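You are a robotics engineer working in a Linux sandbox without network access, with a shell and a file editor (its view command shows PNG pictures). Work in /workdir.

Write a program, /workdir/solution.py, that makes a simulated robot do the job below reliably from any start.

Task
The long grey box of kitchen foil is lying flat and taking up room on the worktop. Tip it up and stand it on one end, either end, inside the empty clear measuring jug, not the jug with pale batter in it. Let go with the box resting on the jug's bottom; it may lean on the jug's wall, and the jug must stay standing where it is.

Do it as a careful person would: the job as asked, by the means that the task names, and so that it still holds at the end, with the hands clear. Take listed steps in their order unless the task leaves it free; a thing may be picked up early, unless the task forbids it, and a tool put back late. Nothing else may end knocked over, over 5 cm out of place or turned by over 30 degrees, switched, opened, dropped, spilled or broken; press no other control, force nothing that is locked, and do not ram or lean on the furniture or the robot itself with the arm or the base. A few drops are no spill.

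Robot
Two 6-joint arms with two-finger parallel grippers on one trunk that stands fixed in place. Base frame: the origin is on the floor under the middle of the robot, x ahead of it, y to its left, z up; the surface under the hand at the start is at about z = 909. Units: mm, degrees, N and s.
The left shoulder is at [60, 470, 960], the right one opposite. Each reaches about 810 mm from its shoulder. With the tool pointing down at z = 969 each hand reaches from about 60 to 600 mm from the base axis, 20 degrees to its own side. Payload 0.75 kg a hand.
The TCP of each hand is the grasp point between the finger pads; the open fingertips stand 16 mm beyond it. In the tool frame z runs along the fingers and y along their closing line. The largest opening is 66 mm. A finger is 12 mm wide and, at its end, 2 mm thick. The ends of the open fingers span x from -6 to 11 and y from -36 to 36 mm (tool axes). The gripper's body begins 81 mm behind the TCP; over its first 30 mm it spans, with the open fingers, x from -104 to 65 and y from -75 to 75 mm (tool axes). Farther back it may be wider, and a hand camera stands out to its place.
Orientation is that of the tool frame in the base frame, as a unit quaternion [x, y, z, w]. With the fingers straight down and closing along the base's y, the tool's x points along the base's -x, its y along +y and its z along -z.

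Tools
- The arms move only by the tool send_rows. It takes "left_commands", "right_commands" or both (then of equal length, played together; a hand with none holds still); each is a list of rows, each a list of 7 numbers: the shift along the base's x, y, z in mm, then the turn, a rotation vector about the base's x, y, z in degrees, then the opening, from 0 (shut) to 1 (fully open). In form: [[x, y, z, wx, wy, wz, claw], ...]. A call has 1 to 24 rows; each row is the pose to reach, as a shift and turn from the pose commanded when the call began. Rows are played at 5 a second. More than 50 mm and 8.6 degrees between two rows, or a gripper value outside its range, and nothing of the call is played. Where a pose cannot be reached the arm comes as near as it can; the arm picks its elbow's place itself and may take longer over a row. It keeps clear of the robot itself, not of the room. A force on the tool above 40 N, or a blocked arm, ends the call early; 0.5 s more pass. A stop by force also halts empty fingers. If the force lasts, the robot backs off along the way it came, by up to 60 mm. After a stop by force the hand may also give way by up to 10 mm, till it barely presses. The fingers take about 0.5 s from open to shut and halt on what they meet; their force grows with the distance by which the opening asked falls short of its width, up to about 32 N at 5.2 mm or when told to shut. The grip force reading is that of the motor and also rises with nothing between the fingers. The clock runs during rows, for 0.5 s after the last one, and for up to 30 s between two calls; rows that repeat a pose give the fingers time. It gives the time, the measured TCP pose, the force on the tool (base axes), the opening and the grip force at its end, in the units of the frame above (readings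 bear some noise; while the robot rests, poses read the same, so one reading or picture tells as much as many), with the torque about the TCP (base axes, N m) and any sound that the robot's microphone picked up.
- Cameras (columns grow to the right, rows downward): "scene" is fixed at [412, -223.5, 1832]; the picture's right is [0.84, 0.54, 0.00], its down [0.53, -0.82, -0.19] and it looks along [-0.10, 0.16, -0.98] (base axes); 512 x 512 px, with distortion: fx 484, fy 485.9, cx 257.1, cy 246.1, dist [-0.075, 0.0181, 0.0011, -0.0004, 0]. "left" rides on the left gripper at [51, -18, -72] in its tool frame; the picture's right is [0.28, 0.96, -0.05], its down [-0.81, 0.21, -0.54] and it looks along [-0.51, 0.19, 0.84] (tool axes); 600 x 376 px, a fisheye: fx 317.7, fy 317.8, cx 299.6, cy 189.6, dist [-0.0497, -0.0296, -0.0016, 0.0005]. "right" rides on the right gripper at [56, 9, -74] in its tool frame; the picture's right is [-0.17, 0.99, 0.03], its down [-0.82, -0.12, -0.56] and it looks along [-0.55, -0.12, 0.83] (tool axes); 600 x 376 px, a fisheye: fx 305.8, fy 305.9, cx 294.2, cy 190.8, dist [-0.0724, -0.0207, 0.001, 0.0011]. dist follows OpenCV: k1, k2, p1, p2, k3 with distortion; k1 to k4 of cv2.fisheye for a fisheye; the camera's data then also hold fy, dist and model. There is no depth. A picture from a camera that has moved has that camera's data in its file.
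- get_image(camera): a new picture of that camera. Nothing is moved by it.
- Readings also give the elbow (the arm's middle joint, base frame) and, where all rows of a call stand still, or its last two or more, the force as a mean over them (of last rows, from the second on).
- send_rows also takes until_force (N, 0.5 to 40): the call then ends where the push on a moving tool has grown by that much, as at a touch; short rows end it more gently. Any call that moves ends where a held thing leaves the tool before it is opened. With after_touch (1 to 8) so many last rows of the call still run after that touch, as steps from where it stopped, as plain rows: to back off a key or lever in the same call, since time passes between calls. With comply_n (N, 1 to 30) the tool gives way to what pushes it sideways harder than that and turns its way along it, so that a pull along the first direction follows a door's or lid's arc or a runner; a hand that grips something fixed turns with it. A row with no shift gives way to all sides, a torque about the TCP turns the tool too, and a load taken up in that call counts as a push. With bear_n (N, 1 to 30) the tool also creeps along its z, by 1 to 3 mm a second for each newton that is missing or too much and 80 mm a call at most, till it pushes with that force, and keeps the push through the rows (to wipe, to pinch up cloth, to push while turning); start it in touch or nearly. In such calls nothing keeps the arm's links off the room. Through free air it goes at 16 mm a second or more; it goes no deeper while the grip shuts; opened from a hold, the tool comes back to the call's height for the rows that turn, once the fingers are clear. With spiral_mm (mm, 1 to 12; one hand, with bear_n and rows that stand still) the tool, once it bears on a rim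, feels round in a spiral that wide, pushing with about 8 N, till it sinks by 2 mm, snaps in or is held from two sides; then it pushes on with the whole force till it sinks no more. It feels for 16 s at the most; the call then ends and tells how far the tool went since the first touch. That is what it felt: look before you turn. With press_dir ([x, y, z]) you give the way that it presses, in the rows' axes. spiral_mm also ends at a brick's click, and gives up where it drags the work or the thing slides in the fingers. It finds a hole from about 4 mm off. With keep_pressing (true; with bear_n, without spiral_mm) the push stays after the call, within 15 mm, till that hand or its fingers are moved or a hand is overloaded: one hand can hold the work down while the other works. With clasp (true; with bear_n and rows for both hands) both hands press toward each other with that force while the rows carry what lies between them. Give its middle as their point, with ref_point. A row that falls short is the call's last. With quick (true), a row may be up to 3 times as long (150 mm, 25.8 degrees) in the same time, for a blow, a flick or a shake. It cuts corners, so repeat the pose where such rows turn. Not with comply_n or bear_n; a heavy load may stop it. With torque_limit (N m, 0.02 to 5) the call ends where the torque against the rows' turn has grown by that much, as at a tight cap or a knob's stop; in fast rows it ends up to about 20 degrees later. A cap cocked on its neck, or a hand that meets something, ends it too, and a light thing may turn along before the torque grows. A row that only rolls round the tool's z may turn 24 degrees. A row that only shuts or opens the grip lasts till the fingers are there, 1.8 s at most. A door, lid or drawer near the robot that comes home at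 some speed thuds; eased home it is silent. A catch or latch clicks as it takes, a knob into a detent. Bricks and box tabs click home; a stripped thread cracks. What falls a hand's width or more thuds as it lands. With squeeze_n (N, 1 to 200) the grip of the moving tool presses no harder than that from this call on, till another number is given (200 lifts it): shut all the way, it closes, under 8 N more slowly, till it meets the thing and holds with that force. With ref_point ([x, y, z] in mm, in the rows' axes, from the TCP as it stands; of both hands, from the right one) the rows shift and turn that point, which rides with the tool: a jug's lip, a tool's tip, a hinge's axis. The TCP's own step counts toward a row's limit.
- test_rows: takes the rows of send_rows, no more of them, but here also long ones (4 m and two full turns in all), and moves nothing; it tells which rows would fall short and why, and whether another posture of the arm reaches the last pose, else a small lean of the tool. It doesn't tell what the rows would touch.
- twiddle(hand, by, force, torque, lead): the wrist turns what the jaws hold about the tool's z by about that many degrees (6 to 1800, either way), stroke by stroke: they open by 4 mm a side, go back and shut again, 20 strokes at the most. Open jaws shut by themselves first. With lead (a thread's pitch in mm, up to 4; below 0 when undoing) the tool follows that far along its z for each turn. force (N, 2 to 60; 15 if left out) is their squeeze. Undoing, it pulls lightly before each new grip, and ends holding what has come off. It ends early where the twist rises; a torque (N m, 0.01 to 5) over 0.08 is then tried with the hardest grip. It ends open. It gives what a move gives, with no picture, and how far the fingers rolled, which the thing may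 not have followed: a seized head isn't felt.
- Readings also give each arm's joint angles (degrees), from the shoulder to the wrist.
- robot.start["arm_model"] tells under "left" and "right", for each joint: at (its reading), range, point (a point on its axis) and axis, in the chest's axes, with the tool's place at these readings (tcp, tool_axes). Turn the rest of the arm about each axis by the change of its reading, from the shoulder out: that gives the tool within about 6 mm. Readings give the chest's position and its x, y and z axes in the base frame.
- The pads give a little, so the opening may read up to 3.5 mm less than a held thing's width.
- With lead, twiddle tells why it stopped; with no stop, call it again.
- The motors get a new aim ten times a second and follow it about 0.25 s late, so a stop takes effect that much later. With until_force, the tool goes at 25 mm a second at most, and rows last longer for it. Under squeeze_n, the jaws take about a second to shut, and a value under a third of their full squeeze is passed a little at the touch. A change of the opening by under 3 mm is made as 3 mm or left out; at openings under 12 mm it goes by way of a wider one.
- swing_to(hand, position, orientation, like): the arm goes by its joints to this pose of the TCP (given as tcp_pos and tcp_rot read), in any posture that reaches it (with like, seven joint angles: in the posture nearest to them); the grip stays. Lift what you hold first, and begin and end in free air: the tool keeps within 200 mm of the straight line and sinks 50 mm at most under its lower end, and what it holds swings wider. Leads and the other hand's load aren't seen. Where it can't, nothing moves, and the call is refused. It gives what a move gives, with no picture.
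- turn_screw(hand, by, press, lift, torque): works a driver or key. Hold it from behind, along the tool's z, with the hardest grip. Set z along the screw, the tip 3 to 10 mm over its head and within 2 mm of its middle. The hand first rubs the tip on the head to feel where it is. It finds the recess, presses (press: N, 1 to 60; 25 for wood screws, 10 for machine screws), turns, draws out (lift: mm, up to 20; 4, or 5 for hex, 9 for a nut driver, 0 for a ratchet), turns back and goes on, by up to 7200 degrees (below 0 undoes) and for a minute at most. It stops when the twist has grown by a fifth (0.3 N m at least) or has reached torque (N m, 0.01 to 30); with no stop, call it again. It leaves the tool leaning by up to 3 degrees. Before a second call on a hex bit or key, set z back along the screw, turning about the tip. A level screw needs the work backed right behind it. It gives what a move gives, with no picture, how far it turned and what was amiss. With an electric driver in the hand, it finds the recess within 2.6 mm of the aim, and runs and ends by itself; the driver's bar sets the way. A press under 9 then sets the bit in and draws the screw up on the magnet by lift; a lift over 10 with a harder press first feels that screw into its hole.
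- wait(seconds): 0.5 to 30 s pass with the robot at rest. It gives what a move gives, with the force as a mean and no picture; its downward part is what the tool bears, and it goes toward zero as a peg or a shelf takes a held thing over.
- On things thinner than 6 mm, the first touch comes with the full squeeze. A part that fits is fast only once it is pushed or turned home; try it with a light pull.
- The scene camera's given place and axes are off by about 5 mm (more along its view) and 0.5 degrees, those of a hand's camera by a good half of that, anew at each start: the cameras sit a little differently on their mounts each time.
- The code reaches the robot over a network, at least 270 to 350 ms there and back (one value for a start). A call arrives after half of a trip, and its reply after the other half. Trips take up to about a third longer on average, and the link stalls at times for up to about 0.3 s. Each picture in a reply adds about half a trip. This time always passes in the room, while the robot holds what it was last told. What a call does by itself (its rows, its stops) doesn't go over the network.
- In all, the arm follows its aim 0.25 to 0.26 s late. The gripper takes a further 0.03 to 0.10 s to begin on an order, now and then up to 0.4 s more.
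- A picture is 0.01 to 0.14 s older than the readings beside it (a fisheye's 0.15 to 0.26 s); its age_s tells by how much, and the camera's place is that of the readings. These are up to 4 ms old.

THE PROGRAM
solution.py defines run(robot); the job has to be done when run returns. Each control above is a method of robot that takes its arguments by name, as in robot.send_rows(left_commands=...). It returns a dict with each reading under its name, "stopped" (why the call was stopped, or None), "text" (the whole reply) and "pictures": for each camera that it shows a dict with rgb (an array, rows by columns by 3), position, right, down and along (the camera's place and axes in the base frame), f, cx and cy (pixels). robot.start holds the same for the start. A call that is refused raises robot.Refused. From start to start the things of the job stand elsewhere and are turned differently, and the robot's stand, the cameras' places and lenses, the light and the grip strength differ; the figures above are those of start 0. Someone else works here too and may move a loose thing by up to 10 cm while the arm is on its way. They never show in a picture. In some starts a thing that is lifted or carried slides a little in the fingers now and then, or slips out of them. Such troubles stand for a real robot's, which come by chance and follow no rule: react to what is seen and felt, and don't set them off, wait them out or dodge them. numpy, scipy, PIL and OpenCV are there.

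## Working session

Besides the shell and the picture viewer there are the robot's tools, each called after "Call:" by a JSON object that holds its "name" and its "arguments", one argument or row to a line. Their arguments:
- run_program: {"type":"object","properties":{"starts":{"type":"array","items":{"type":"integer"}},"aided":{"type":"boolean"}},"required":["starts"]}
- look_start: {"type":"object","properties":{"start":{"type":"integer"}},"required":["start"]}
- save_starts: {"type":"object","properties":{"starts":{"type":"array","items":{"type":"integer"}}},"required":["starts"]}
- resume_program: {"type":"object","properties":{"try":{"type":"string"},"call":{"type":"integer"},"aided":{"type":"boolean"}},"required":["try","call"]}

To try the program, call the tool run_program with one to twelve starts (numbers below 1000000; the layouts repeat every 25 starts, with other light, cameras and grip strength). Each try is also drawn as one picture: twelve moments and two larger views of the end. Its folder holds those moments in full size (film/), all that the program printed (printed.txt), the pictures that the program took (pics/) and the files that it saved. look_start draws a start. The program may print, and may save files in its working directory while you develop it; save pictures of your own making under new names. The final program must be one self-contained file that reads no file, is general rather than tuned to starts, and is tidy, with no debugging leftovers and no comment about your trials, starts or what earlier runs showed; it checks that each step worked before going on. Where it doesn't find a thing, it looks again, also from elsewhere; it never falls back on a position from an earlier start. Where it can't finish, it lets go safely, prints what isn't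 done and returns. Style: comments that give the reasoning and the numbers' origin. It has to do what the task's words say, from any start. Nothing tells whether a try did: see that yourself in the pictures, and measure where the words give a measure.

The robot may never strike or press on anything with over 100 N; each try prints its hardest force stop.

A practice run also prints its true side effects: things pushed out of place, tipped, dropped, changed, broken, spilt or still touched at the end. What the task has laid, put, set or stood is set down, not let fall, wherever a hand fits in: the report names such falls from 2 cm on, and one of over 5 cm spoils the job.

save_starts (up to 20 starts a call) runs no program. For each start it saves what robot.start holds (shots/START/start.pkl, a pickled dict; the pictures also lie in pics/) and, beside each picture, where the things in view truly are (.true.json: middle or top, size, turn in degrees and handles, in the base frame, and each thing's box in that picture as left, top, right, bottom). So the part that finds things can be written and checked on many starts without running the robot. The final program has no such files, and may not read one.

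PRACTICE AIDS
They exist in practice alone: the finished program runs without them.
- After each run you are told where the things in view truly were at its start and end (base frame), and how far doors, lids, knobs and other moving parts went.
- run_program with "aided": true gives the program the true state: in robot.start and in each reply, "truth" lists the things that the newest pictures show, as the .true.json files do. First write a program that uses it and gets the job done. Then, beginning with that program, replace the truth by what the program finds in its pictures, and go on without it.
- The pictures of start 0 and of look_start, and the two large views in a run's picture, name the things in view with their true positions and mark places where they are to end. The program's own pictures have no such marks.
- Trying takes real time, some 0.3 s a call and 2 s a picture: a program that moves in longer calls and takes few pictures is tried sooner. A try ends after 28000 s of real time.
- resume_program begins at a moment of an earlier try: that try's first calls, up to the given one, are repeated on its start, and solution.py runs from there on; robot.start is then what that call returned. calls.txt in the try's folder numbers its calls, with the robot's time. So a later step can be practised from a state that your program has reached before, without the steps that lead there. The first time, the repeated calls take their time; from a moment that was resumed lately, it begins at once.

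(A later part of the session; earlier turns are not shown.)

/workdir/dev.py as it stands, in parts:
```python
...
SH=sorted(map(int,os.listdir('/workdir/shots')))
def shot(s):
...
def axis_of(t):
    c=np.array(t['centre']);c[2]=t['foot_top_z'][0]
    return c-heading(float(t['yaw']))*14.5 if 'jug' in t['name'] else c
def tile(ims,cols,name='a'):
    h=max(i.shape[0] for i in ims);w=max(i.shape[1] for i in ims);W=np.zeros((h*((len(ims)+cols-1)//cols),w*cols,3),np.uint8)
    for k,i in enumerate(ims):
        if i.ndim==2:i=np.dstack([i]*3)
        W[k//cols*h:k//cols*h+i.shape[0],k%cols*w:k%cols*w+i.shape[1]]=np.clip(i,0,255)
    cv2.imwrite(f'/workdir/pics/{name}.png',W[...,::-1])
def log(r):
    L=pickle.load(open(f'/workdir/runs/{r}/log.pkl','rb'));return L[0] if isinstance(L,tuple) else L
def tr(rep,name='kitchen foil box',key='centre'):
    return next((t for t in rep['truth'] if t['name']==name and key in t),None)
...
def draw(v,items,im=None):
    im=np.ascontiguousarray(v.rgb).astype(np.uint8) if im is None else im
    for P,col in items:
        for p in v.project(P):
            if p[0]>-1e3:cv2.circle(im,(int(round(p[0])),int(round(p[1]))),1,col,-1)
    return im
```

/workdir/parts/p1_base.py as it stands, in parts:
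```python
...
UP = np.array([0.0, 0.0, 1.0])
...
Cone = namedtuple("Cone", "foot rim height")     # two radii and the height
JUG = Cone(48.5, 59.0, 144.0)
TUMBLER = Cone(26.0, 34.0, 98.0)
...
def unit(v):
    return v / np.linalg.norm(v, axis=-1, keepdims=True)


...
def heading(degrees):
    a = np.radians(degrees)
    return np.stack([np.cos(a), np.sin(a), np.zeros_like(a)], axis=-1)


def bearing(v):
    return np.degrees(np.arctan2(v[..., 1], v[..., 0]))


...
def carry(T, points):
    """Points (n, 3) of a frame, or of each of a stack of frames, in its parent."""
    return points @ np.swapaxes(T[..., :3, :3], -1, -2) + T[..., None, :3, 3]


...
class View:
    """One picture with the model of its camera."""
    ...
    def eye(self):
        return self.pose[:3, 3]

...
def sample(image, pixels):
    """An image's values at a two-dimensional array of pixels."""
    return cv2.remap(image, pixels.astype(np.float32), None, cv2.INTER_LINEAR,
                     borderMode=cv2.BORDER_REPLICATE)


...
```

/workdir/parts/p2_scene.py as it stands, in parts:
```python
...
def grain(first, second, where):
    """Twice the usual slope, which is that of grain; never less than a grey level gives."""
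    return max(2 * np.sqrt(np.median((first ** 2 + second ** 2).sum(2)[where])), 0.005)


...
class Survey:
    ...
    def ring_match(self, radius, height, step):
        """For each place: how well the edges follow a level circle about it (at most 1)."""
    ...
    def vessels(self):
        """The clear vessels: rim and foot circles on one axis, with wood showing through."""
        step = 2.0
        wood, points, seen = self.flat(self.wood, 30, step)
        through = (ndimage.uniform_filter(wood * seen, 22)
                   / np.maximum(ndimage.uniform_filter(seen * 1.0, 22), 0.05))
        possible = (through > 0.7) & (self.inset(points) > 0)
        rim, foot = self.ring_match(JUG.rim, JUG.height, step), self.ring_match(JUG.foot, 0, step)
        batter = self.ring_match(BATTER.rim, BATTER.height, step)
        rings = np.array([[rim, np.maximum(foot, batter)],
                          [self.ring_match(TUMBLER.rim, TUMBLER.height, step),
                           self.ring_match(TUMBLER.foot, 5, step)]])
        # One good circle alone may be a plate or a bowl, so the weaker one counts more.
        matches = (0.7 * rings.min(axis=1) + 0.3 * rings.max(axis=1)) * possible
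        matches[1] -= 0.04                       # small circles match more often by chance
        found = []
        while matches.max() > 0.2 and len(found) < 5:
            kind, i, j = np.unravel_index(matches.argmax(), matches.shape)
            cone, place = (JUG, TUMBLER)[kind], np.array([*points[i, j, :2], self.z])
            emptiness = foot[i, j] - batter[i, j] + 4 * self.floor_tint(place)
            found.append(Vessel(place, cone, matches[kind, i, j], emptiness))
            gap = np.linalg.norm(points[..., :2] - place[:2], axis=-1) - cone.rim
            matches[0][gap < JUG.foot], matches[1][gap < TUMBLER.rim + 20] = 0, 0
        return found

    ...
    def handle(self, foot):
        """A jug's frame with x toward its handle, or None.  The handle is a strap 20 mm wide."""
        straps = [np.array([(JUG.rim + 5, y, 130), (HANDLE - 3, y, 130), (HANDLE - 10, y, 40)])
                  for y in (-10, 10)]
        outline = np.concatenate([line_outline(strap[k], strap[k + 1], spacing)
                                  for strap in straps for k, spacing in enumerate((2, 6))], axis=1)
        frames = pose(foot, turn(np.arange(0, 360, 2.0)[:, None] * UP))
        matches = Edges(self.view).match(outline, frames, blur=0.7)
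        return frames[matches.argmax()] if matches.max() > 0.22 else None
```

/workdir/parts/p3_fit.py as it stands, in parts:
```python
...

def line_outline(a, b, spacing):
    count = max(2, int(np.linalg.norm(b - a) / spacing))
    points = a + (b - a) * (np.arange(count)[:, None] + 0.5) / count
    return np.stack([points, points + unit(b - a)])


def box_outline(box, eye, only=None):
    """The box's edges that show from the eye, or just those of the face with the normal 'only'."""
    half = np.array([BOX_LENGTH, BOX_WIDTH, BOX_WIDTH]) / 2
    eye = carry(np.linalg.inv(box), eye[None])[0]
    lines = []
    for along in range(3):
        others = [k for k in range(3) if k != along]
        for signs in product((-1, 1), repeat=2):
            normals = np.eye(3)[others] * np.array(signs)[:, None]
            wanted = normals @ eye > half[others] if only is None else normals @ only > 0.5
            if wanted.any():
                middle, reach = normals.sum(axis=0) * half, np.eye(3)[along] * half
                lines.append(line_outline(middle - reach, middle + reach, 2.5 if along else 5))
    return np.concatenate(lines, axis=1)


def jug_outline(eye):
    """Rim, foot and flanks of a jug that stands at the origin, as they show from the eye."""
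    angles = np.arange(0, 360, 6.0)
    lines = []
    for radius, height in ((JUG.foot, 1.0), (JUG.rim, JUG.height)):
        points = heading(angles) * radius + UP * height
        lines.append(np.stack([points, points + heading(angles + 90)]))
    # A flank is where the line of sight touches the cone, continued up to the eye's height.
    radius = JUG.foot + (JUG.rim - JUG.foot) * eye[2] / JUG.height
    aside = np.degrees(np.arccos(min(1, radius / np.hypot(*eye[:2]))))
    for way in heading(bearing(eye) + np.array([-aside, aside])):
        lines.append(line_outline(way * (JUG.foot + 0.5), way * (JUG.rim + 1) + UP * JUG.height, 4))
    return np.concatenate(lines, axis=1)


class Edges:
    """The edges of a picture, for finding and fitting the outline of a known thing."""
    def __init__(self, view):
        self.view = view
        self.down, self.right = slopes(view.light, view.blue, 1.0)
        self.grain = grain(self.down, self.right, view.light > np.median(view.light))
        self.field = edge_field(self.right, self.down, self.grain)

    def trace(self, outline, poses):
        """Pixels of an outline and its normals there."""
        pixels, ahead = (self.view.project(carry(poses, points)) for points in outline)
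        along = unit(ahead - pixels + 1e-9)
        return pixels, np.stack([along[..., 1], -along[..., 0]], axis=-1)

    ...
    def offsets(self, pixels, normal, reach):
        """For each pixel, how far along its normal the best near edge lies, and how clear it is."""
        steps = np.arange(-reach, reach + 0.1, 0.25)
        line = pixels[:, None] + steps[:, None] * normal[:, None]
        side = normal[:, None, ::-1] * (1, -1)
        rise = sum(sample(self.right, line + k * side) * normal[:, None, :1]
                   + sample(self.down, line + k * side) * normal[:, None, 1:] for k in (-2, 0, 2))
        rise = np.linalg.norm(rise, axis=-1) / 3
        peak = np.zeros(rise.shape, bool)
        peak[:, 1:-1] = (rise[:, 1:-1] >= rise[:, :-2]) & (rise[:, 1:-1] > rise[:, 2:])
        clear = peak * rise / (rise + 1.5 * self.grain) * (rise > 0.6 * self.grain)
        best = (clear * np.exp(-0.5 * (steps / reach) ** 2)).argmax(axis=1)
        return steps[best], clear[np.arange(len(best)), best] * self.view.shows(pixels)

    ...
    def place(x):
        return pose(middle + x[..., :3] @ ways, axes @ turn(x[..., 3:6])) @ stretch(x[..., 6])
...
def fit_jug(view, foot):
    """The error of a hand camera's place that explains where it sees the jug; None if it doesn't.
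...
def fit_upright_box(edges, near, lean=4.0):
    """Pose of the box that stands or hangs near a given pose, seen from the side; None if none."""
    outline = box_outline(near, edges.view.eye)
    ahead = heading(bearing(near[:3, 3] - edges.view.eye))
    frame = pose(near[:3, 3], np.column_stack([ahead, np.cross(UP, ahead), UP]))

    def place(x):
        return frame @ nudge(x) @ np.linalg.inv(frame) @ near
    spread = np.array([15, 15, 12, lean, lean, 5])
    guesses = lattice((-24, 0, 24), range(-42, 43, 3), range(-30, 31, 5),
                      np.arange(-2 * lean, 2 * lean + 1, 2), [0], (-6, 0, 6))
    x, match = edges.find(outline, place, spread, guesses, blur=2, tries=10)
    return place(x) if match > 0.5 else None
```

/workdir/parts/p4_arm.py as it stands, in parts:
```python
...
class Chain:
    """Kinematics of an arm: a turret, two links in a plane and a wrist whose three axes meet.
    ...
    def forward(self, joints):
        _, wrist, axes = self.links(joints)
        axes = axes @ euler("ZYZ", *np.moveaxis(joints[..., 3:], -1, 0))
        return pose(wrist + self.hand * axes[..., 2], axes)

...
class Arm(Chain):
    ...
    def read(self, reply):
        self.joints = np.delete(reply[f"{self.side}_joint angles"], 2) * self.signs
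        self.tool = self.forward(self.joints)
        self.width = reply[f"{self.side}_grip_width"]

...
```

```bash
cd /workdir; cat > summ.py <<'EOF'
import sys,glob,re
for r in sys.argv[1:]:
  for d in sorted(glob.glob(f'runs/{r}*'),key=lambda d:(d[:8],int(d.split('start')[1]))):
    t=open(d+'/printed.txt').read();o=[]
    for l in t.splitlines():
        if l.startswith('fit_'): o.append(l.split('_')[1][0]+('!' if ' None' in l else '')+re.search(r'match (\S+)',l)[1][-2:])
        elif l.startswith('PLAN') and not (o and o[-1][0]=='l'): o.append('['+(l[l.index('end'):].replace('costs ','').replace('facing ','f').replace('lean ','l') if 'end' in l else 'none')+']')
        elif l.strip() and not l.startswith((' ','PLAN','real')): o.append('<'+l[:150]+'>')
    print(d[5:],' '.join(o))
EOF
python summ.py 008; for s in 4 9; do grep -v "^    err" runs/008_start$s/printed.txt | sed -n '/n19/,$p' | cut -c1-125; done
```

```text
008_start0 [end -100 s 82 tilt -0 0.00 0.00 0.11 f28 l0] l96 l96 h97 j62 h94 u70 u65 u72 u60 u75
008_start1 [end -96 s 82 tilt -0 0.00 0.01 0.08 f18 l0] l87 l68 <TROUBLE the box is no longer where it was> [end -96 s 70 tilt -0 0.00 4.69 0.79 f8 l6] l88 l91 h86 j60 h90 u64 u68 u67 u66 u77
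008_start2 [end 72 s 70 tilt -0 0.00 0.00 0.48 f72 l0] l95 l93 h88 j58 h95 u79 u82 u82 u70 u77
008_start3 [end 96 s 70 tilt 10 0.00 0.00 0.13 f74 l0] l95 l!87 <TROUBLE the box is no longer where it was> [end -84 s 82 tilt -0 0.00 0.93 0.08 f26 l0] l95 l94 h69 j54 h97 u68 u72 u68 u53 u68
008_start4 [end -84 s 82 tilt -0 0.00 0.00 0.63 f38 l12] l96 l95 h94 j60 h94 u63 u79 u73 u73 <TROUBLE the right arm does not reach> <ODD ['time: 46.1', "right joints allow a turn about the tool's z of: [250.0, -90.0]", 'heard: thud']> <TROUBLE not found> <TROUBLE not found>
008_start6 [end -108 s 82 tilt -0 0.00 0.00 0.48 f26 l6] l90 l70 <TROUBLE the box is no longer where it was> [end 72 s 70 tilt 10 2.05 2.10 0.56 f74 l6] l91 l92 h93 j59 h95 u76 u74 u79 u75 u79
008_start7 [end -100 s 70 tilt -0 0.00 0.03 0.56 f25 l6] l94 l94 h96 j60 h96 u64 u67 u63 u60 u65
008_start8 [end 108 s 82 tilt -0 0.93 1.67 0.96 f77 l12] l94 l94 <ODD ['time: 25.6', "right joints allow a turn about the tool's z of: [60.0, -280.0]", 'stopped in row 6 (right hand): the held thing left the tool; th> <TROUBLE the right arm was stopped (stopped in row 6 (right hand): the held thing left the tool; the commanded pose is now the measured one)> [end -76 s 70 tilt -0 1.01 1.01 1.03 f29 l12] l94 l95 h93 j56 h95 u62 u64 u64 u54 u67
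008_start9 [end -104 s 82 tilt -0 0.00 0.03 1.27 f35 l18] l96 l94 h92 j58 h94 u69 u70 u64 u54 u62
008_start10 [end -100 s 82 tilt -0 0.00 0.00 0.62 f34 l12] l94 l94 h93 j59 h92 u62 u72 u61 u54 u66
008_start11 [end -100 s 82 tilt -0 0.00 0.37 0.25 f27 l6] l95 l79 <TROUBLE the box is no longer where it was> [end -100 s 82 tilt 20 0.16 3.21 2.28 f27 l12] l93 l92 h80 j59 h89 u60 u63 u65 u54 u54
008_start12 [end -108 s 82 tilt -0 0.00 0.00 0.77 f35 l12] l95 l94 h93 j63 h92 u74 u72 u68 u57 u67
  send_rows r n19 t23.9 [459.9, -17.4, 1152.1] [ 66.4  30.2  66.5 -91.9  68.  -82.7] F [3.9, 9.7, 3.4] w 44.1  
  pic 10 right ([463.0, -28.0, 1069.0], -129.0, 88, [947.0, 1191.0])
fit_held_box [-0.4 -1.7 -2. ] [ 0.1  0.3 -0. ] match 0.94 t 0.2
  pic 12 scene ([463.0, -28.0, 1069.0], -129.0, 88, [947.0, 1191.0])
  swing_to l n0 t26.9 [266.4, 310.0, 1216.8] [ 26.  -36.2  99.8  15.7  79.8 -12.4] F [5.9, -1.1, 9.5] w 65.9  
  send_rows l n3 t28.4 [265.9, 309.6, 1217.0] [ 26.1 -36.2  99.8  15.8  79.8 -12.5] F [7.4, -0.3, 9.4] w 65.9  
  pic 13 left ([463.0, -28.0, 1069.0], -128.0, 88, [947.0, 1191.0])
fit_jug [-20.2 -34.1  23.4] [-4.3 -0.9 -4. ] match 0.60 t 0.7
  send_rows r n8 t31.8 [424.7, -44.5, 1278.3] [  55.9    3.5   93.  -140.6   30.   -35.5] F [9.5, 16.0, 1.2] w 44.1  
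  pic 16 right ([448.0, -35.0, 1202.0], 46.0, 106, [1080.0, 1324.0])
fit_held_box [-0.1 -0.1  0.4] [ 0.4 -0.2 -0.1] match 0.94 t 0.2
  send_rows r n7 t34.7 [422.1, 99.4, 1277.7] [  65.4   30.3   53.7 -113.3   30.2  -65.8] F [-10.8, -21.5, -8.6] w 44.1  
  pic 19 left ([446.0, 112.0, 1201.0], 50.0, 106, [1078.0, 1324.0])
fit_upright_box [19.9 -8.  -0.8] [-0.5  2.   4.7] match 0.63 t 1.0
  send_rows r n3 t37.6 [394.1, 116.7, 1262.2] [  70.4   33.5   51.2 -110.3   38.9  -72.4] F [-8.0, -24.0, -8.5] w 44.1  
  pic 22 left ([420.0, 125.0, 1185.0], 39.0, 106, [1063.0, 1307.0])
fit_upright_box [ 5.5 -4.6 -3.5] [-1.1 -1.   0.9] match 0.79 t 1.0
  send_rows r n2 t40.4 [391.8, 117.9, 1267.7] [  71.2   34.9   47.8 -107.2   40.6  -75.2] F [-7.5, -25.9, -9.8] w 44.1  
  pic 25 left ([417.0, 128.0, 1190.0], 43.0, 105, [1067.0, 1313.0])
fit_upright_box [ 6.8 -5.3 -3.7] [-0.9 -0.5  1.2] match 0.73 t 1.0
  send_rows r n2 t43.1 [385.9, 121.6, 1272.7] [  72.4   37.    43.1 -103.9   42.7  -78.5] F [-8.2, -27.0, -8.9] w 44.1  
  pic 28 left ([411.0, 133.0, 1195.0], 46.0, 105, [1072.0, 1318.0])
fit_upright_box [ 27.3 -24.4 -20.7] [-0.5 -1.   1.7] match 0.73 t 1.0
TROUBLE the right arm does not reach
  send_rows r n3 t46.1 [385.9, 121.5, 1273.7] [  72.4   37.    43.1 -104.3   42.8  -78.4] F [-1.9, -5.8, -0.1] w 65.9  {'hear
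ODD ['time: 46.1', "right joints allow a turn about the tool's z of: [250.0, -90.0]", 'heard: thud']
  send_rows r n8 t48.6 [276.1, 59.5, 1238.4] [  83.8   16.1   82.2 -112.7   58.7  -64. ] F [4.0, 20.2, 3.2] w 65.9  
  swing_to r n0 t51.8 [332.5, -470.5, 1166.4] [  0.1 -28.8  99.8  -0.2  85.   -0.6] F [9.5, 0.9, 9.5] w 65.9  
  swing_to l n0 t53.4 [327.6, 467.5, 1172.0] [  0.2 -30.1 100.    0.4  85.   -0.4] F [-0.9, -0.3, 2.0] w 65.9  
  pic 31 scene ([428.0, 134.0, 1039.0], 35.0, 107, [918.0, 1161.0])
TROUBLE not found
  send_rows r n8 t56.9 [276.3, -469.3, 1286.1] [  1.3 -39.9  88.   -1.2  87.5   0.8] F [2.1, 0.5, -10.1] w 65.9  
  swing_to r n0 t58.1 [326.5, -470.0, 1173.8] [  0.1 -30.1  99.6  -0.1  85.5   0.1] F [0.4, 2.0, 7.9] w 65.9  
  swing_to l n0 t59.2 [327.6, 468.4, 1170.9] [  0.1 -30.  100.    0.3  85.1  -0.3] F [-2.7, -1.0, 0.1] w 65.9  
  pic 33 scene ([428.0, 134.0, 1039.0], 35.0, 107, [918.0, 1161.0])
TROUBLE not found
  send_rows r n8 t62.6 [265.5, -469.3, 1292.4] [  1.3 -41.4  87.6  -1.1  88.3   0.8] F [2.0, 1.0, -10.1] w 65.9  
real time 113
                                                                                                                             
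  send_rows r n19 t24.0 [522.6, -32.9, 1137.7] [ 60.3  38.5  54.7 -90.2  67.5 -87.4] F [1.0, 3.5, -6.7] w 43.9  
  pic 10 right ([527.0, -37.0, 1055.0], -175.0, 87, [934.0, 1177.0])
fit_held_box [-1.2 -0.   1.1] [ 0.1 -1.9  0.3] match 0.92 t 0.2
  pic 12 scene ([527.0, -37.0, 1055.0], -175.0, 87, [934.0, 1177.0])
  swing_to l n0 t27.2 [288.4, 290.9, 1202.6] [ 21.9 -27.9  96.3  24.   83.7 -17.3] F [-7.8, 4.7, -10.0] w 66.0  
  send_rows l n3 t28.6 [287.7, 289.3, 1203.1] [ 22.3 -27.8  96.3  24.1  83.5 -17.5] F [-6.3, 4.3, -8.9] w 66.0  
  pic 13 left ([527.0, -37.0, 1055.0], -175.0, 87, [934.0, 1177.0])
fit_jug [ -0.9  20.8 -22.6] [ 4.4  0.9 -0.3] match 0.58 t 0.6
  send_rows r n9 t32.4 [480.2, -47.3, 1283.6] [  50.1    9.1   82.6 -135.4   21.2  -42.3] F [12.6, 16.5, 2.2] w 43.9  
  pic 16 right ([500.0, -33.0, 1205.0], 53.0, 101, [1082.0, 1328.0])
fit_held_box [-0.2 -0.1  0.7] [ 0.  -0.5 -0.2] match 0.94 t 0.2
  send_rows r n7 t35.3 [451.5, 93.8, 1280.8] [ 63.1  33.6  45.6 -99.1  28.4 -83.1] F [-10.6, -22.9, -7.9] w 43.9  
  pic 19 left ([472.0, 108.0, 1201.0], 53.0, 101, [1078.0, 1324.0])
fit_upright_box [ 9.5 -1.8 -0.5] [ 0.3 -0.5  9.4] match 0.69 t 1.0
  send_rows r n3 t38.3 [442.6, 110.6, 1265.6] [  67.6   45.2   25.7  -85.1   41.8 -103.1] F [-8.3, -25.4, -6.6] w 43.9  
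  send_rows r n2 t39.6 [443.4, 113.5, 1258.3] [  67.6   45.4   27.   -87.4   41.6 -100.6] F [11.1, 30.8, 2.3] w 43.9  
  send_rows r n2 t40.8 [443.6, 108.8, 1268.6] [  67.4   44.5   27.1  -87.5   41.3 -100.8] F [9.5, 26.4, 1.3] w 43.9  
  pic 24 left ([464.0, 118.0, 1187.0], 43.0, 99, [1064.0, 1311.0])
fit_upright_box [-2.6 -1.  -2.1] [  0.2   1.3 -10.2] match 0.70 t 0.9
  send_rows r n9 t45.0 [454.9, 115.2, 1215.5] [  63.3   36.1   50.  -100.    27.2  -81.5] F [-1.2, 1.9, 3.9] w 43.9  
  pic 27 left ([471.0, 122.0, 1134.0], 47.0, 95, [1012.0, 1256.0])
fit_upright_box [ 16.  -11.6   1. ] [0.8 0.6 5.6] match 0.64 t 1.0
  send_rows r n8 t49.0 [450.0, 154.2, 1136.0] [ 67.4  49.7  37.  -90.4  36.9 -94.6] F [9.9, 24.5, -0.1] w 43.9  
  send_rows r n6 t51.1 [449.3, 152.5, 1114.7] [  67.3   49.    43.5 -100.7   37.3  -82.1] F [11.8, 24.7, 5.1] w 43.9  
  pic 31 left ([463.0, 150.0, 1033.0], -39.0, 91, [912.0, 1154.0])
fit_upright_box [-14.4   9.5  -4.3] [-1.1  0.9 -6. ] match 0.54 t 1.1
  send_rows r n3 t55.2 [449.3, 152.4, 1114.7] [  67.3   48.9   43.5 -100.7   37.3  -82. ] F [2.2, 6.9, 0.5] w 66.0  
  send_rows r n9 t57.9 [336.7, 88.7, 1158.4] [  77.    23.8   78.5 -105.9   48.6  -72.6] F [6.3, 21.5, 0.1] w 66.0  
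  pic 34 left ([462.0, 136.0, 1032.0], -30.0, 90, [912.0, 1152.0])
fit_upright_box [-10.4  -5.8   4.1] [ 0.6  0.  -7.1] match 0.62 t 2.4
  swing_to r n0 t64.0 [332.9, -470.3, 1166.3] [  0.1 -28.9 100.   -0.1  84.7  -0.5] F [10.0, 1.2, 9.6] w 66.0  
  swing_to l n0 t65.5 [332.8, 467.9, 1166.7] [  0.2 -28.7  99.8   0.4  85.   -0.4] F [9.8, -0.7, 7.2] w 66.0  
real time 129
                                                                                                                             
```

```bash
cd /workdir && cat >> dev.py <<'EOF'
def runs(*pre): return [d[len('/workdir/runs/'):] for p in pre for d in sorted(glob.glob(f'/workdir/runs/{p}*'),key=lambda d:int(d.split('start')[1]))]
def vw(e):
    v=View(e['rep']['pictures'][e['cam']])
    if 'vpose' in e: v.pose=e['vpose']
    return v
def jugtrue(r): return axis_of(shot([k for k in SH if k%25==int(r.split('start')[1])%25][0])[1]['measuring jug'])
EOF
cat > t9.py <<'EOF'
from dev import *
ims=[]
for r in runs('007_start5','008'):
    o=[];n=0
    for e in log(r):
        if e['kind']=='fit_jug':
            J=e['args'][0];v=vw(e);Jt=np.array(tr(e['rep'],'measuring jug','top')['top'])-4*UP
            a=heading(bearing(J-v.eye));F=np.array([a,np.cross(UP,a),UP])
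            o.append('J%s eye%s'%(F@(J-Jt),F@(carry(np.linalg.inv(e['out']),v.eye[None])[0]-J+Jt-v.eye)))
        if e['kind']=='fit_upright_box':
            b=tr(e['rep']);c=np.array(b['centre'])-Jt
            if n==0:o.append('prior%s'%(F@(e['args'][0][:3,3]-J-c)).round().astype(int))
            o.append(str((F@(e['out'][:3,3]-J-c)).round().astype(int)));v=vw(e)
            if (r,n) in [('008_start4',0),('008_start4',3),('008_start9',0),('008_start9',2),('008_start2',1),('008_start11',1),('008_start7',1),('008_start10',3)]:
                im=draw(v,[(carry(e['out'],box_outline(e['out'],v.eye)[0,::3]),(255,0,0)),(J+jug_outline(v.eye-J)[0,::2],(0,0,255))])
                ims.append(cv2.resize(im[::-1,::-1][:,190:410],None,fx=1.7,fy=1.7))
            n+=1
    print(r,*o)
tile(ims,4)
EOF
python t9.py
```

```text
007_start5 J[ 3.8 -6.2 -2.3] eye[-1.7  6.1  0.4] prior[3 9 6] [ 5 -1 -3] [ 5 -2 -3] [ 2 -1 -1] [ 5  0 -4] [ 8 -1 -6]
008_start0 J[ 3.5 -5.   0.5] eye[-8.5  5.   0. ] prior[ 2  4 -7] [6 1 0] [ 3 -2 -2] [ 2 -1  1] [ 8  3 -5] [ 13   3 -17]
008_start1 J[ 3.1  1.8 -2.1] eye[ 0.6 -1.7  6.2] prior[4 3 4] [ 6  0 -4] [ 7  0 -3] [ 8  0 -3] [ 5  0 -5] [ 6  1 -5]
008_start2 J[-4.6  1.4 -0.5] eye[-0.7 -1.3  2.1] prior[12 -3  9] [ 8 -1 -3] [ 6 -1 -3] [ 8 -1 -4] [10  0 -8] [10  0 -8]
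008_start3 J[6.5 6.1 3.6] eye[-2.6 -5.8 -4.4] prior[-20  -7   0] [ 0 -3  1] [ 1 -2  0] [-4 -2  4] [ 0 -1 -2] [ 12   3 -17]
008_start4 J[ 4.3 11.8 -1.1] eye[  7.1 -10.5  -2.2] prior[-20  -8   0] [6 2 0] [12  1 -2] [19  1 -6] [ 54  -2 -27]
008_start6 J[ 6.2 -3.1  4.8] eye[-11.1   3.2  -3.2] prior[8 0 4] [ 1 -2 -2] [ 1 -2 -1] [ 4 -1 -1] [ 6  0 -5] [ 7  0 -5]
008_start7 J[-3.8  2.   5.7] eye[-5.1 -2.  -4.8] prior[-13  -7  -4] [ 0 -2 -1] [-1 -3 -1] [ 2 -2  0] [-1 -2 -1] [-6 -2  1]
008_start8 J[ 1.4 -6.  -1.6] eye[-0.2  6.   3.4] prior[-1  6 12] [ 3 -1 -3] [ 4  0 -2] [-2 -1 -1] [-2 -1 -1] [ 5 -1 -3]
008_start9 J[0.4 1.4 1.1] eye[-7.1 -1.3  2.2] prior[-7 -2 -1] [ 5  2 -2] [ 4 -1 -3] [25  0 -4] [ 8  1 -8] [-3  0 -3]
008_start10 J[-1.7 -2.2 -2.8] eye[-0.6  2.1  0.6] prior[23  7  1] [ 3  0 -3] [ 8  2 -4] [ 5  0 -5] [ 4  0 -5] [ 2  0 -5]
008_start11 J[-0.8 -6.4 -1.6] eye[1.9 6.2 4.7] prior[-11   4  14] [ 4 -1 -3] [ 5  0 -3] [-5  0  3] [ 0 -1 -2] [-8 -1 -1]
008_start12 J[5.4 0.7 4.4] eye[-4.8 -0.7 -0.9] prior[-17  -3  -3] [ 4  1 -3] [ 7  2 -2] [ 3 -1 -2] [ 4  0 -4] [ 2  0 -4]
```

View /workdir/pics/a.png

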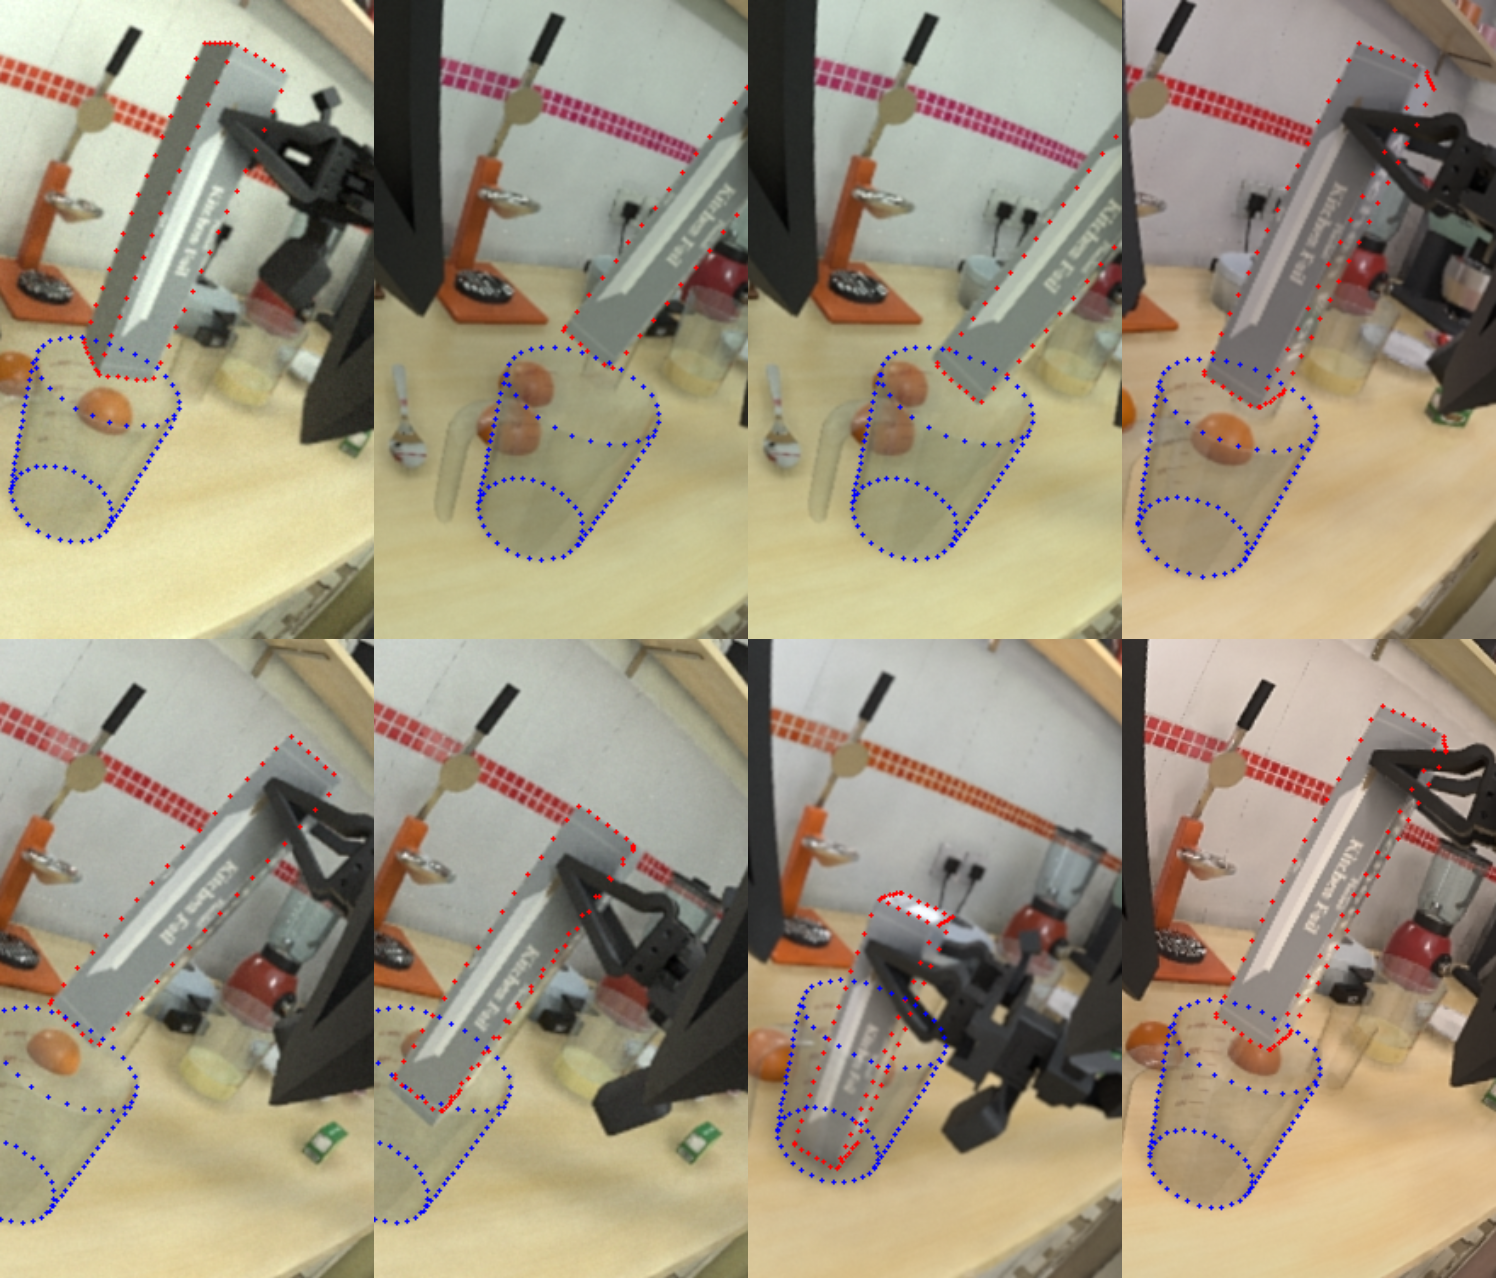

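```bash
cd /workdir && grep -h fit_held runs/008*/printed.txt | cut -c13-70 | paste - -; grep -v "^    err" runs/008_start8/printed.txt | grep -B2 -A10 "ODD" | cut -c1-150; for s in 1 3 6 11; do grep "pic" runs/008_start$s/printed.txt | head -3 | cut -c1-60 | paste - - -;  done
cat > t10.py <<'EOF'
from dev import *
ims=[]
for r in ['008_start3','008_start11','008_start1']:
    for e in log(r):
        if e['kind']=='fit_held_box':
            v=vw(e);B=e['args'][0]@e['out'];B0=e['args'][0]@e['args'][1]
            ims.append(cv2.resize(draw(v,[(carry(B0,box_outline(B0,v.eye,UP)[0]),(0,0,255)),(carry(B,box_outline(B,v.eye,UP)[0]),(255,0,0))]),None,fx=.7,fy=.7,interpolation=cv2.INTER_AREA))
for r,k in (('008_start1',1),('008_start11',1),('008_start8',1)):
    e=[e for e in log(r) if e['kind']=='pic' and e['cam']=='scene'][k];ims.append(cv2.resize(vw(e).rgb,None,fx=.515,fy=.515,interpolation=cv2.INTER_AREA))
tile(ims,3)
EOF
python t10.py
```

```text
 [-1.9 -1.4 -2.1] [-0.5  0.2  0.3] match 0.97 t 0.2	 [-0.4  0.2 -0.1] [-0.4 -0.7 -0.3] match 0.94 t 0.2
 [-1.9 -1.7 -3.4] [0.1 3.3 0. ] match 0.86 t 0.2	 [-0.2  0.1  0. ] [-0.1 -0.3 -0.2] match 0.90 t 0.2
 [-1.9 -1.  -1. ] [-0.5 -2.2  0.5] match 0.93 t 0.2	 [-0.2  0.2  0.3] [-0.3 -0.5 -0.3] match 0.92 t 0.2
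 [ 0.8 -0.  -0.3] [ 0.5 -1.   0.1] match 0.80 t 0.2	 [-0.1 -0.2  0.2] [ 0.1 -0.2  0. ] match 0.89 t 0.2
 [-2.1 -1.4 -4.6] [ 0.4  1.2 -0.1] match 0.93 t 0.2	 [-0.2  0.2  0.3] [ 0.2 -0.4 -0.2] match 0.92 t 0.2
 [-2.3  1.   3. ] [-0.4 -0.1 -0.1] match 0.88 t 0.2	 [-0.1  0.1 -0.1] [-0.8  0.   0.1] match 0.95 t 0.2
 [ 1.  -1.  -0.6] [-0.4  0.   1.3] match 0.69 t 0.2	 [-2.6 -2.2  3.8] [-0.2 -2.7 -1.5] match 0.97 t 0.2
 [-0.4 -1.7 -2. ] [ 0.1  0.3 -0. ] match 0.94 t 0.2	 [-0.1 -0.1  0.4] [ 0.4 -0.2 -0.1] match 0.94 t 0.2
 [-0.2 -0.   2.2] [0.5 0.7 0.4] match 0.93 t 0.2	 [ 0.2 -0.1 -0. ] [0.5 0.3 0.1] match 0.95 t 0.2
 [ 0.4 -1.  -0.6] [-0.2 -1.2  0.1] match 0.96 t 0.2	 [0.1 0.1 0.3] [ 0.1  0.4 -0.1] match 0.96 t 0.2
 [7.4 2.9 2. ] [ 0.5 -0.1  0.4] match 0.93 t 0.2	 [-9.9  0.2 -0.1] [ 0.  -0.6  0. ] match 0.95 t 0.2
 [-1.2 -0.   1.1] [ 0.1 -1.9  0.3] match 0.92 t 0.2	 [-0.2 -0.1  0.7] [ 0.  -0.5 -0.2] match 0.94 t 0.2
  send_rows r n3 t22.8 [463.9, -89.7, 929.8] [ 43.2  45.3  44.6   0.3  90.1 114.5] F [-5.2, -6.0, 1.6] w 43.8  
  send_rows r n19 t25.6 [454.8, -65.4, 1015.9] [ 37.9  33.4  53.5  23.2  79.7 109.5] F [-1.8, -0.5, -1.4] w 0.0 stopped in row 6 (right hand): the hel
ODD ['time: 25.6', "right joints allow a turn about the tool's z of: [60.0, -280.0]", 'stopped in row 6 (right hand): the held thing left the tool; th
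TROUBLE the right arm was stopped (stopped in row 6 (right hand): the held thing left the tool; the commanded pose is now the measured one)
  send_rows r n3 t27.5 [454.8, -65.4, 1015.9] [ 37.9  33.4  53.5  23.2  79.7 109.5] F [-2.6, -2.2, -2.2] w 65.5  
  send_rows r n8 t29.9 [464.5, -121.0, 1130.3] [ 30.9  22.2  52.6  27.6  83.3 104.1] F [-2.2, 0.1, -9.0] w 65.5  
  swing_to r n0 t32.3 [332.2, -469.1, 1166.1] [  0.4 -28.9 100.   -0.2  85.    0.3] F [9.2, 1.9, 8.7] w 65.5  
  swing_to l n0 t33.4 [330.6, 469.3, 1166.7] [  0.1 -29.   99.9   0.   85.4   0. ] F [7.5, -0.3, 5.9] w 66.0  
  pic 13 scene ([481.0, -157.0, 926.0], 105.0, 0, [903.0, 948.0])
PLAN right [ 474.  -162.   932.5] jug [446. 124. 910.] end -76 s 70 tilt -0 costs 1.01 1.01 1.03 facing 29 lean 12
  swing_to r n0 t36.9 [490.4, -232.8, 1109.9] [ 28.9  14.2  64.   -0.1  82.3 -74.7] F [-16.3, -9.4, -10.4] w 65.5  
  send_rows r n4 t38.5 [490.1, -229.2, 1047.1] [ 29.2  17.8  69.5   0.2  79.7 -75. ] F [1.8, 1.0, 6.5] w 65.5  
  pic 15 right ([481.0, -157.0, 926.0], 105.0, 0, [903.0, 948.0])
  pic 0 scene ([491.0, -300.0, 937.0], 85.0, 0, [914.0, 959.	  pic 2 right ([491.0, -300.0, 937.0], 85.0, 0, [914.0, 959.	  pic 5 right ([449.0, -218.0, 937.0], 84.0, 0, [914.0, 959.
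  pic 0 scene ([443.0, -265.0, 930.0], 94.0, 0, [907.0, 952.	  pic 2 right ([443.0, -265.0, 930.0], 94.0, 0, [907.0, 952.	  pic 5 right ([469.0, -170.0, 930.0], 95.0, 0, [907.0, 952.
  pic 0 scene ([429.0, -238.0, 934.0], 73.0, 0, [911.0, 956.	  pic 2 right ([429.0, -238.0, 934.0], 73.0, 0, [911.0, 956.	  pic 5 right ([479.0, -289.0, 934.0], 73.0, 0, [911.0, 956.
  pic 0 scene ([435.0, -230.0, 932.0], 81.0, 0, [909.0, 954.	  pic 2 right ([435.0, -230.0, 932.0], 81.0, 0, [909.0, 954.	  pic 5 right ([466.0, -151.0, 932.0], 81.0, 0, [909.0, 954.
```

View /workdir/pics/a.png

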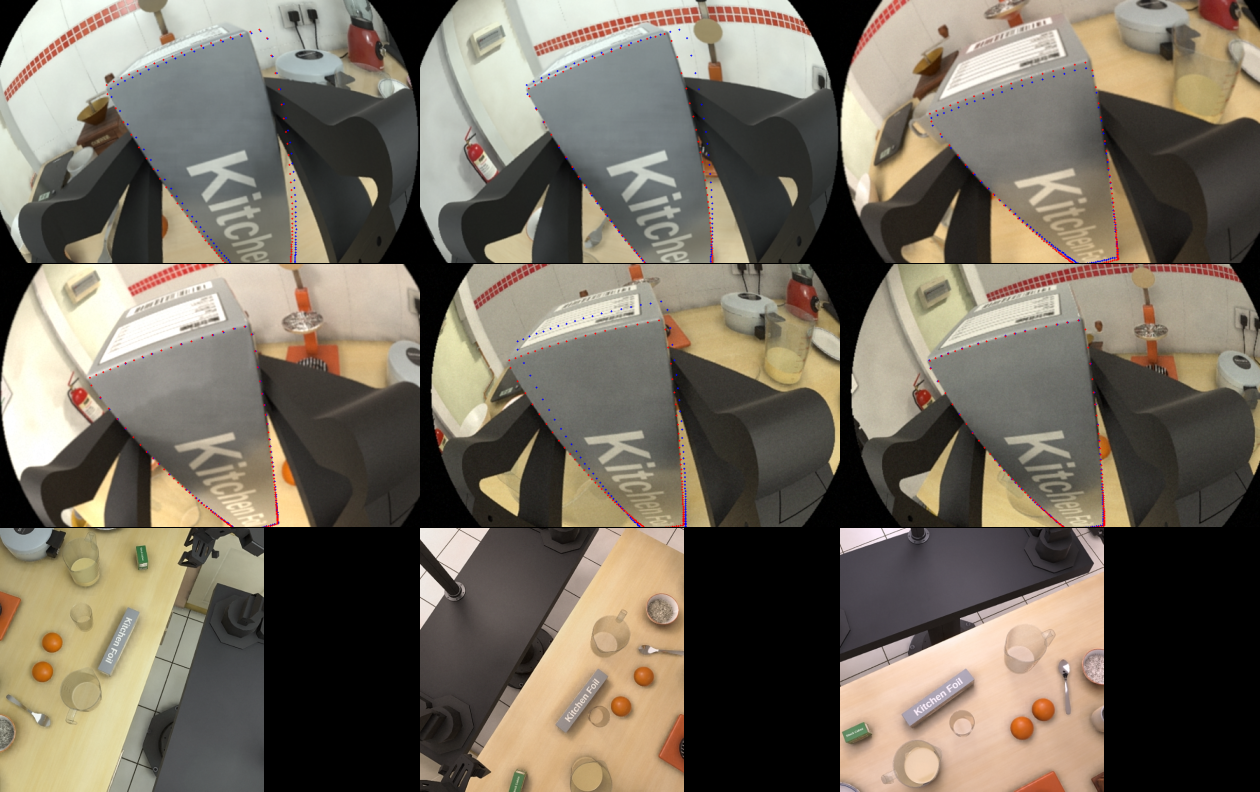

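```bash
cd /workdir && python - <<'EOF'
p=open('parts/p3_fit.py').read()
p=p.replace('''def line_outline(a, b, spacing):
    count = max(2, int(np.linalg.norm(b - a) / spacing))
    points = a + (b - a) * (np.arange(count)[:, None] + 0.5) / count
    return np.stack([points, points + unit(b - a)])
''','''def line_outline(a, b, eye, spacing=0.7):
    """A straight edge, with its points evenly spaced (in degrees) as the eye sees them."""
    dense = np.linspace(a, b, 500)
    swept = np.cumsum(np.linalg.norm(np.diff(unit(dense - eye), axis=0), axis=1))
    count = max(2, int(np.degrees(swept[-1]) / spacing))
    points = dense[np.searchsorted(swept, swept[-1] * (np.arange(count) + 0.5) / count)]
    return np.stack([points, points + unit(b - a)])
''')
p=p.replace('''                lines.append(line_outline(middle - reach, middle + reach, 2.5 if along else 5))
''','''                # Only the short edges fix the box lengthwise, so they get twice the points.
                lines.append(line_outline(middle - reach, middle + reach, eye, 0.5 if along else 1))
''')
p=p.replace("line_outline(way * (JUG.foot + 0.5), way * (JUG.rim + 1) + UP * JUG.height, 4)","line_outline(way * JUG.foot, way * JUG.rim + UP * JUG.height, eye)")
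p=p.replace("((JUG.foot, 1.0), (JUG.rim, JUG.height))","((JUG.foot, 0), (JUG.rim, JUG.height))")
p=p.replace('''    def trace(self, outline, poses):''','''    def keep_new(self, before):
        """Keep only the edges of what has come into view since an earlier picture.

        Its silhouette counts fully, the edges within it less: most of those are print.
        """
        change = cv2.GaussianBlur(self.view.log - before.log, (0, 0), 0.8)
        change = np.linalg.norm(change - np.median(change[self.lit], axis=0), axis=2)
        new = change > max(0.07, 4 * np.median(change[self.lit]))
        new = ndimage.binary_closing(ndimage.binary_opening(new, iterations=2), iterations=2)
        depth = ndimage.distance_transform_edt(new) - ndimage.distance_transform_edt(~new)
        weight = np.interp(depth, (-5, -2, 3.5, 5), (0.15, 1, 1, 0.4)).astype(np.float32)
        self.field, self.weight = self.field * weight[..., None], weight

    def trace(self, outline, poses):''')
p=p.replace('''        self.grain = grain(self.down, self.right, view.light > np.median(view.light))
''','''        self.lit = view.light > np.median(view.light)
        self.grain = grain(self.down, self.right, self.lit)
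        self.weight = np.ones_like(view.light)
''')
p=p.replace("* (rise > 0.6 * self.grain)\n","* (rise > 0.6 * self.grain)\n        clear *= sample(self.weight, line)\n")
p=p.replace("return place(x) if match > 0.5 else None","return place(x) if match > 0.2 else None")
open('parts/p3_fit.py','w').write(p)
p=open('parts/p2_scene.py').read()
p=p.replace('''        outline = np.concatenate([line_outline(strap[k], strap[k + 1], spacing)
                                  for strap in straps for k, spacing in enumerate((2, 6))], axis=1)
''','''        points = np.array([np.linspace(strap[k], strap[k + 1], 16) for strap in straps for k in (0, 1)])
        outline = np.stack([points[:, :-1], points[:, 1:]]).reshape(2, -1, 3)
''')
p=p.replace('''rim, foot = self.ring_match(JUG.rim, JUG.height, step), self.ring_match(JUG.foot, 0, step)''','''rim, foot = self.ring_match(JUG.rim - 1, JUG.height, step), self.ring_match(JUG.foot - 0.5, 0, step)''')
open('parts/p2_scene.py','w').write(p)
p=open('parts/p1_base.py').read()
p=p.replace("Cone(48.5, 59.0, 144.0)","Cone(49.0, 60.0, 145.0)")
open('parts/p1_base.py','w').write(p)
EOF
cat >> dev.py <<'EOF'
LAST={}
_find=Edges.find
def _f(s,*a,**k):
    out=_find(s,*a,**k);LAST['x'],LAST['m']=out;return out
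Edges.find=_f
def pmap(f,L):
    import multiprocessing as mp
    with mp.get_context('fork').Pool(2) as P: return P.map(f,L,1)
cv2.setNumThreads(0)
EOF
cat > t9.py <<'EOF'
from dev import *
def one(r):
    o=[];n=0;L=log(r);C=Chain(L[0]['rep'],'right');E=[]
    for e in L:
        if e['kind']=='move':q=e['q'];held=e['held']
        if e['kind']=='fit_held_box' and e['out'] is not None:H=e['out']
        if e['kind']=='fit_jug':
            J=e['args'][0];v0=vw(e);Jt=np.array(tr(e['rep'],'measuring jug','top')['top'])-4*UP
            a=heading(bearing(J-v0.eye));F=np.array([a,np.cross(UP,a),UP]);err=fit_jug(v0,J);o.append('j%.2f'%LAST['m'])
        if e['kind']=='fit_upright_box' and held:
            b=tr(e['rep']);c=np.array(b['centre'])-Jt
            v=View(e['rep']['pictures'][e['cam']]);v.pose=np.linalg.inv(err)@v.pose;ed=Edges(v);ed.keep_new(v0)
            B=fit_upright_box(ed,C.forward(q)@H)
            if B is None:o.append('None');continue
            d=F@(B[:3,3]-J-c);E.append(d)
            o.append('%s%.2f(%4.1f %4.1f %4.1f)'%(d.round().astype(int),LAST['m'],*LAST['x'][3:]))
    print(r[4:],*o,flush=True);return E
E=np.concatenate([e for e in pmap(one,runs(*sys.argv[1:])) if e]);print(E.mean(0),E.std(0))
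EOF
OMP_NUM_THREADS=1 python t9.py 007_start5 008
```

```text
start0 j0.58 [ 0 -2  0]0.51( 1.8 -1.4 -0.3) [ 1 -2  0]0.51( 1.7 -1.3  0.1) [ 5 -1 -1]0.61( 1.3 -0.3 -0.2) [13  2 -4]0.43( 0.8 -1.6  8.7)
start1 j0.56 [-4 -3  1]0.61( 0.3  1.5  1.0) [-4 -3  1]0.62( 0.2  1.7  1.2) [-10  -3   4]0.57(-0.4  1.2  3.6) [-3 -1  0]0.45(-1.8  3.6  0.7)
start2 j0.53 [ 9 -1 -3]0.59( 0.7 -0.3  0.9) [ 8 -1 -3]0.64( 0.8 -0.8  1.0) [10 -1 -4]0.61( 1.1 -0.5  1.8) [10  0 -7]0.41( 0.7 -0.9  2.5)
start3 j0.51 [-2 -3  2]0.55(-1.4 -1.6 -0.1) [-2 -2  1]0.51(-1.0 -1.5 -0.8) [-3 -2  0]0.57(-0.4 -3.6 -0.4) [-4 -1  1]0.39(-1.4 -3.3  0.5)
start4 j0.57 [3 1 1]0.57(-1.7 -1.1  2.2) [ 6  0 -1]0.58(-2.1 -2.7  1.3) [ 4 -1  2]0.54(-2.1 -0.8  2.2) [ 4 -1  2]0.51(-2.2 -1.3  2.6)
start6 j0.56 [ 0 -1 -1]0.56(-2.2  0.0 -1.1) [ 1 -2  0]0.56(-2.4  0.1 -1.1) [ 2 -1  2]0.57(-2.5  1.5 -0.0) [ 6  0 -4]0.39(-3.2  0.6  1.0)
start7 j0.54 [-1 -2  0]0.55( 0.1  1.0 -0.8) [-3 -3  0]0.53( 0.2  0.2  0.3) [ 0 -2  1]0.50( 0.7  0.7 -1.0) [-4 -2  1]0.38( 1.0  1.6  0.9)
start8 j0.51 [ 3  0 -1]0.55(-1.0  1.9 -2.0) [ 1  1 -1]0.55(-1.1  1.5 -1.0) [-7 -1  4]0.53(-1.1  2.5 -0.2) [-5  0  2]0.39(-1.3  3.9  1.1)
start10 j0.55 [ 6  0 -3]0.53( 0.3  1.7  2.1) [ 7  2 -1]0.57( 0.6  0.9  6.7) [ 8  0 -3]0.51( 0.9  1.0  1.1) [12  0 -5]0.34(-0.3  0.2  1.1)
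start9 j0.52 [-1 -3 -1]0.58( 0.5 -0.2 -1.9) [ 0 -2 -1]0.60( 0.3  0.4 -1.2) [-1 -2 -2]0.55( 0.4 -1.3 -1.4) [ 1  0 -3]0.38(-0.9  0.7  0.0)
start11 j0.54 [ 2 -1 -2]0.56(-2.0  1.6 -3.1) [ 1  1 -2]0.56(-1.8  0.7 -1.6) [-8  0  5]0.49(-1.9  1.4 -0.4) [-11   0   2]0.32(-2.4  3.6 -0.1)
start12 j0.59 [ 4  1 -3]0.67(-0.6 -1.0  5.3) [ 3 -1 -4]0.62(-1.2 -0.7  0.2) [ 2 -2 -2]0.64(-1.3  0.6  1.5) [ 1  0 -3]0.40(-2.4  0.5  0.8)multiprocessing.pool.RemoteTraceback: 
"""
Traceback (most recent call last):
  File "/workdir/t9.py", line 10, in one
    if e['kind']=='fit_upright_box' and held:
                                        ^^^^
UnboundLocalError: cannot access local variable 'held' where it is not associated with a value
"""

The above exception was the direct cause of the following exception:

Traceback (most recent call last):
  File "/workdir/t9.py", line 18, in <module>
    E=np.concatenate([e for e in pmap(one,runs(*sys.argv[1:])) if e]);print(E.mean(0),E.std(0))
                                 ~~~~^^^^^^^^^^^^^^^^^^^^^^^^^
  File "/workdir/dev.py", line 47, in pmap
    with mp.get_context('fork').Pool(2) as P: return P.map(f,L,1)
                                                     ~~~~~^^^^^^^
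UnboundLocalError: cannot access local variable 'held' where it is not associated with a value
```

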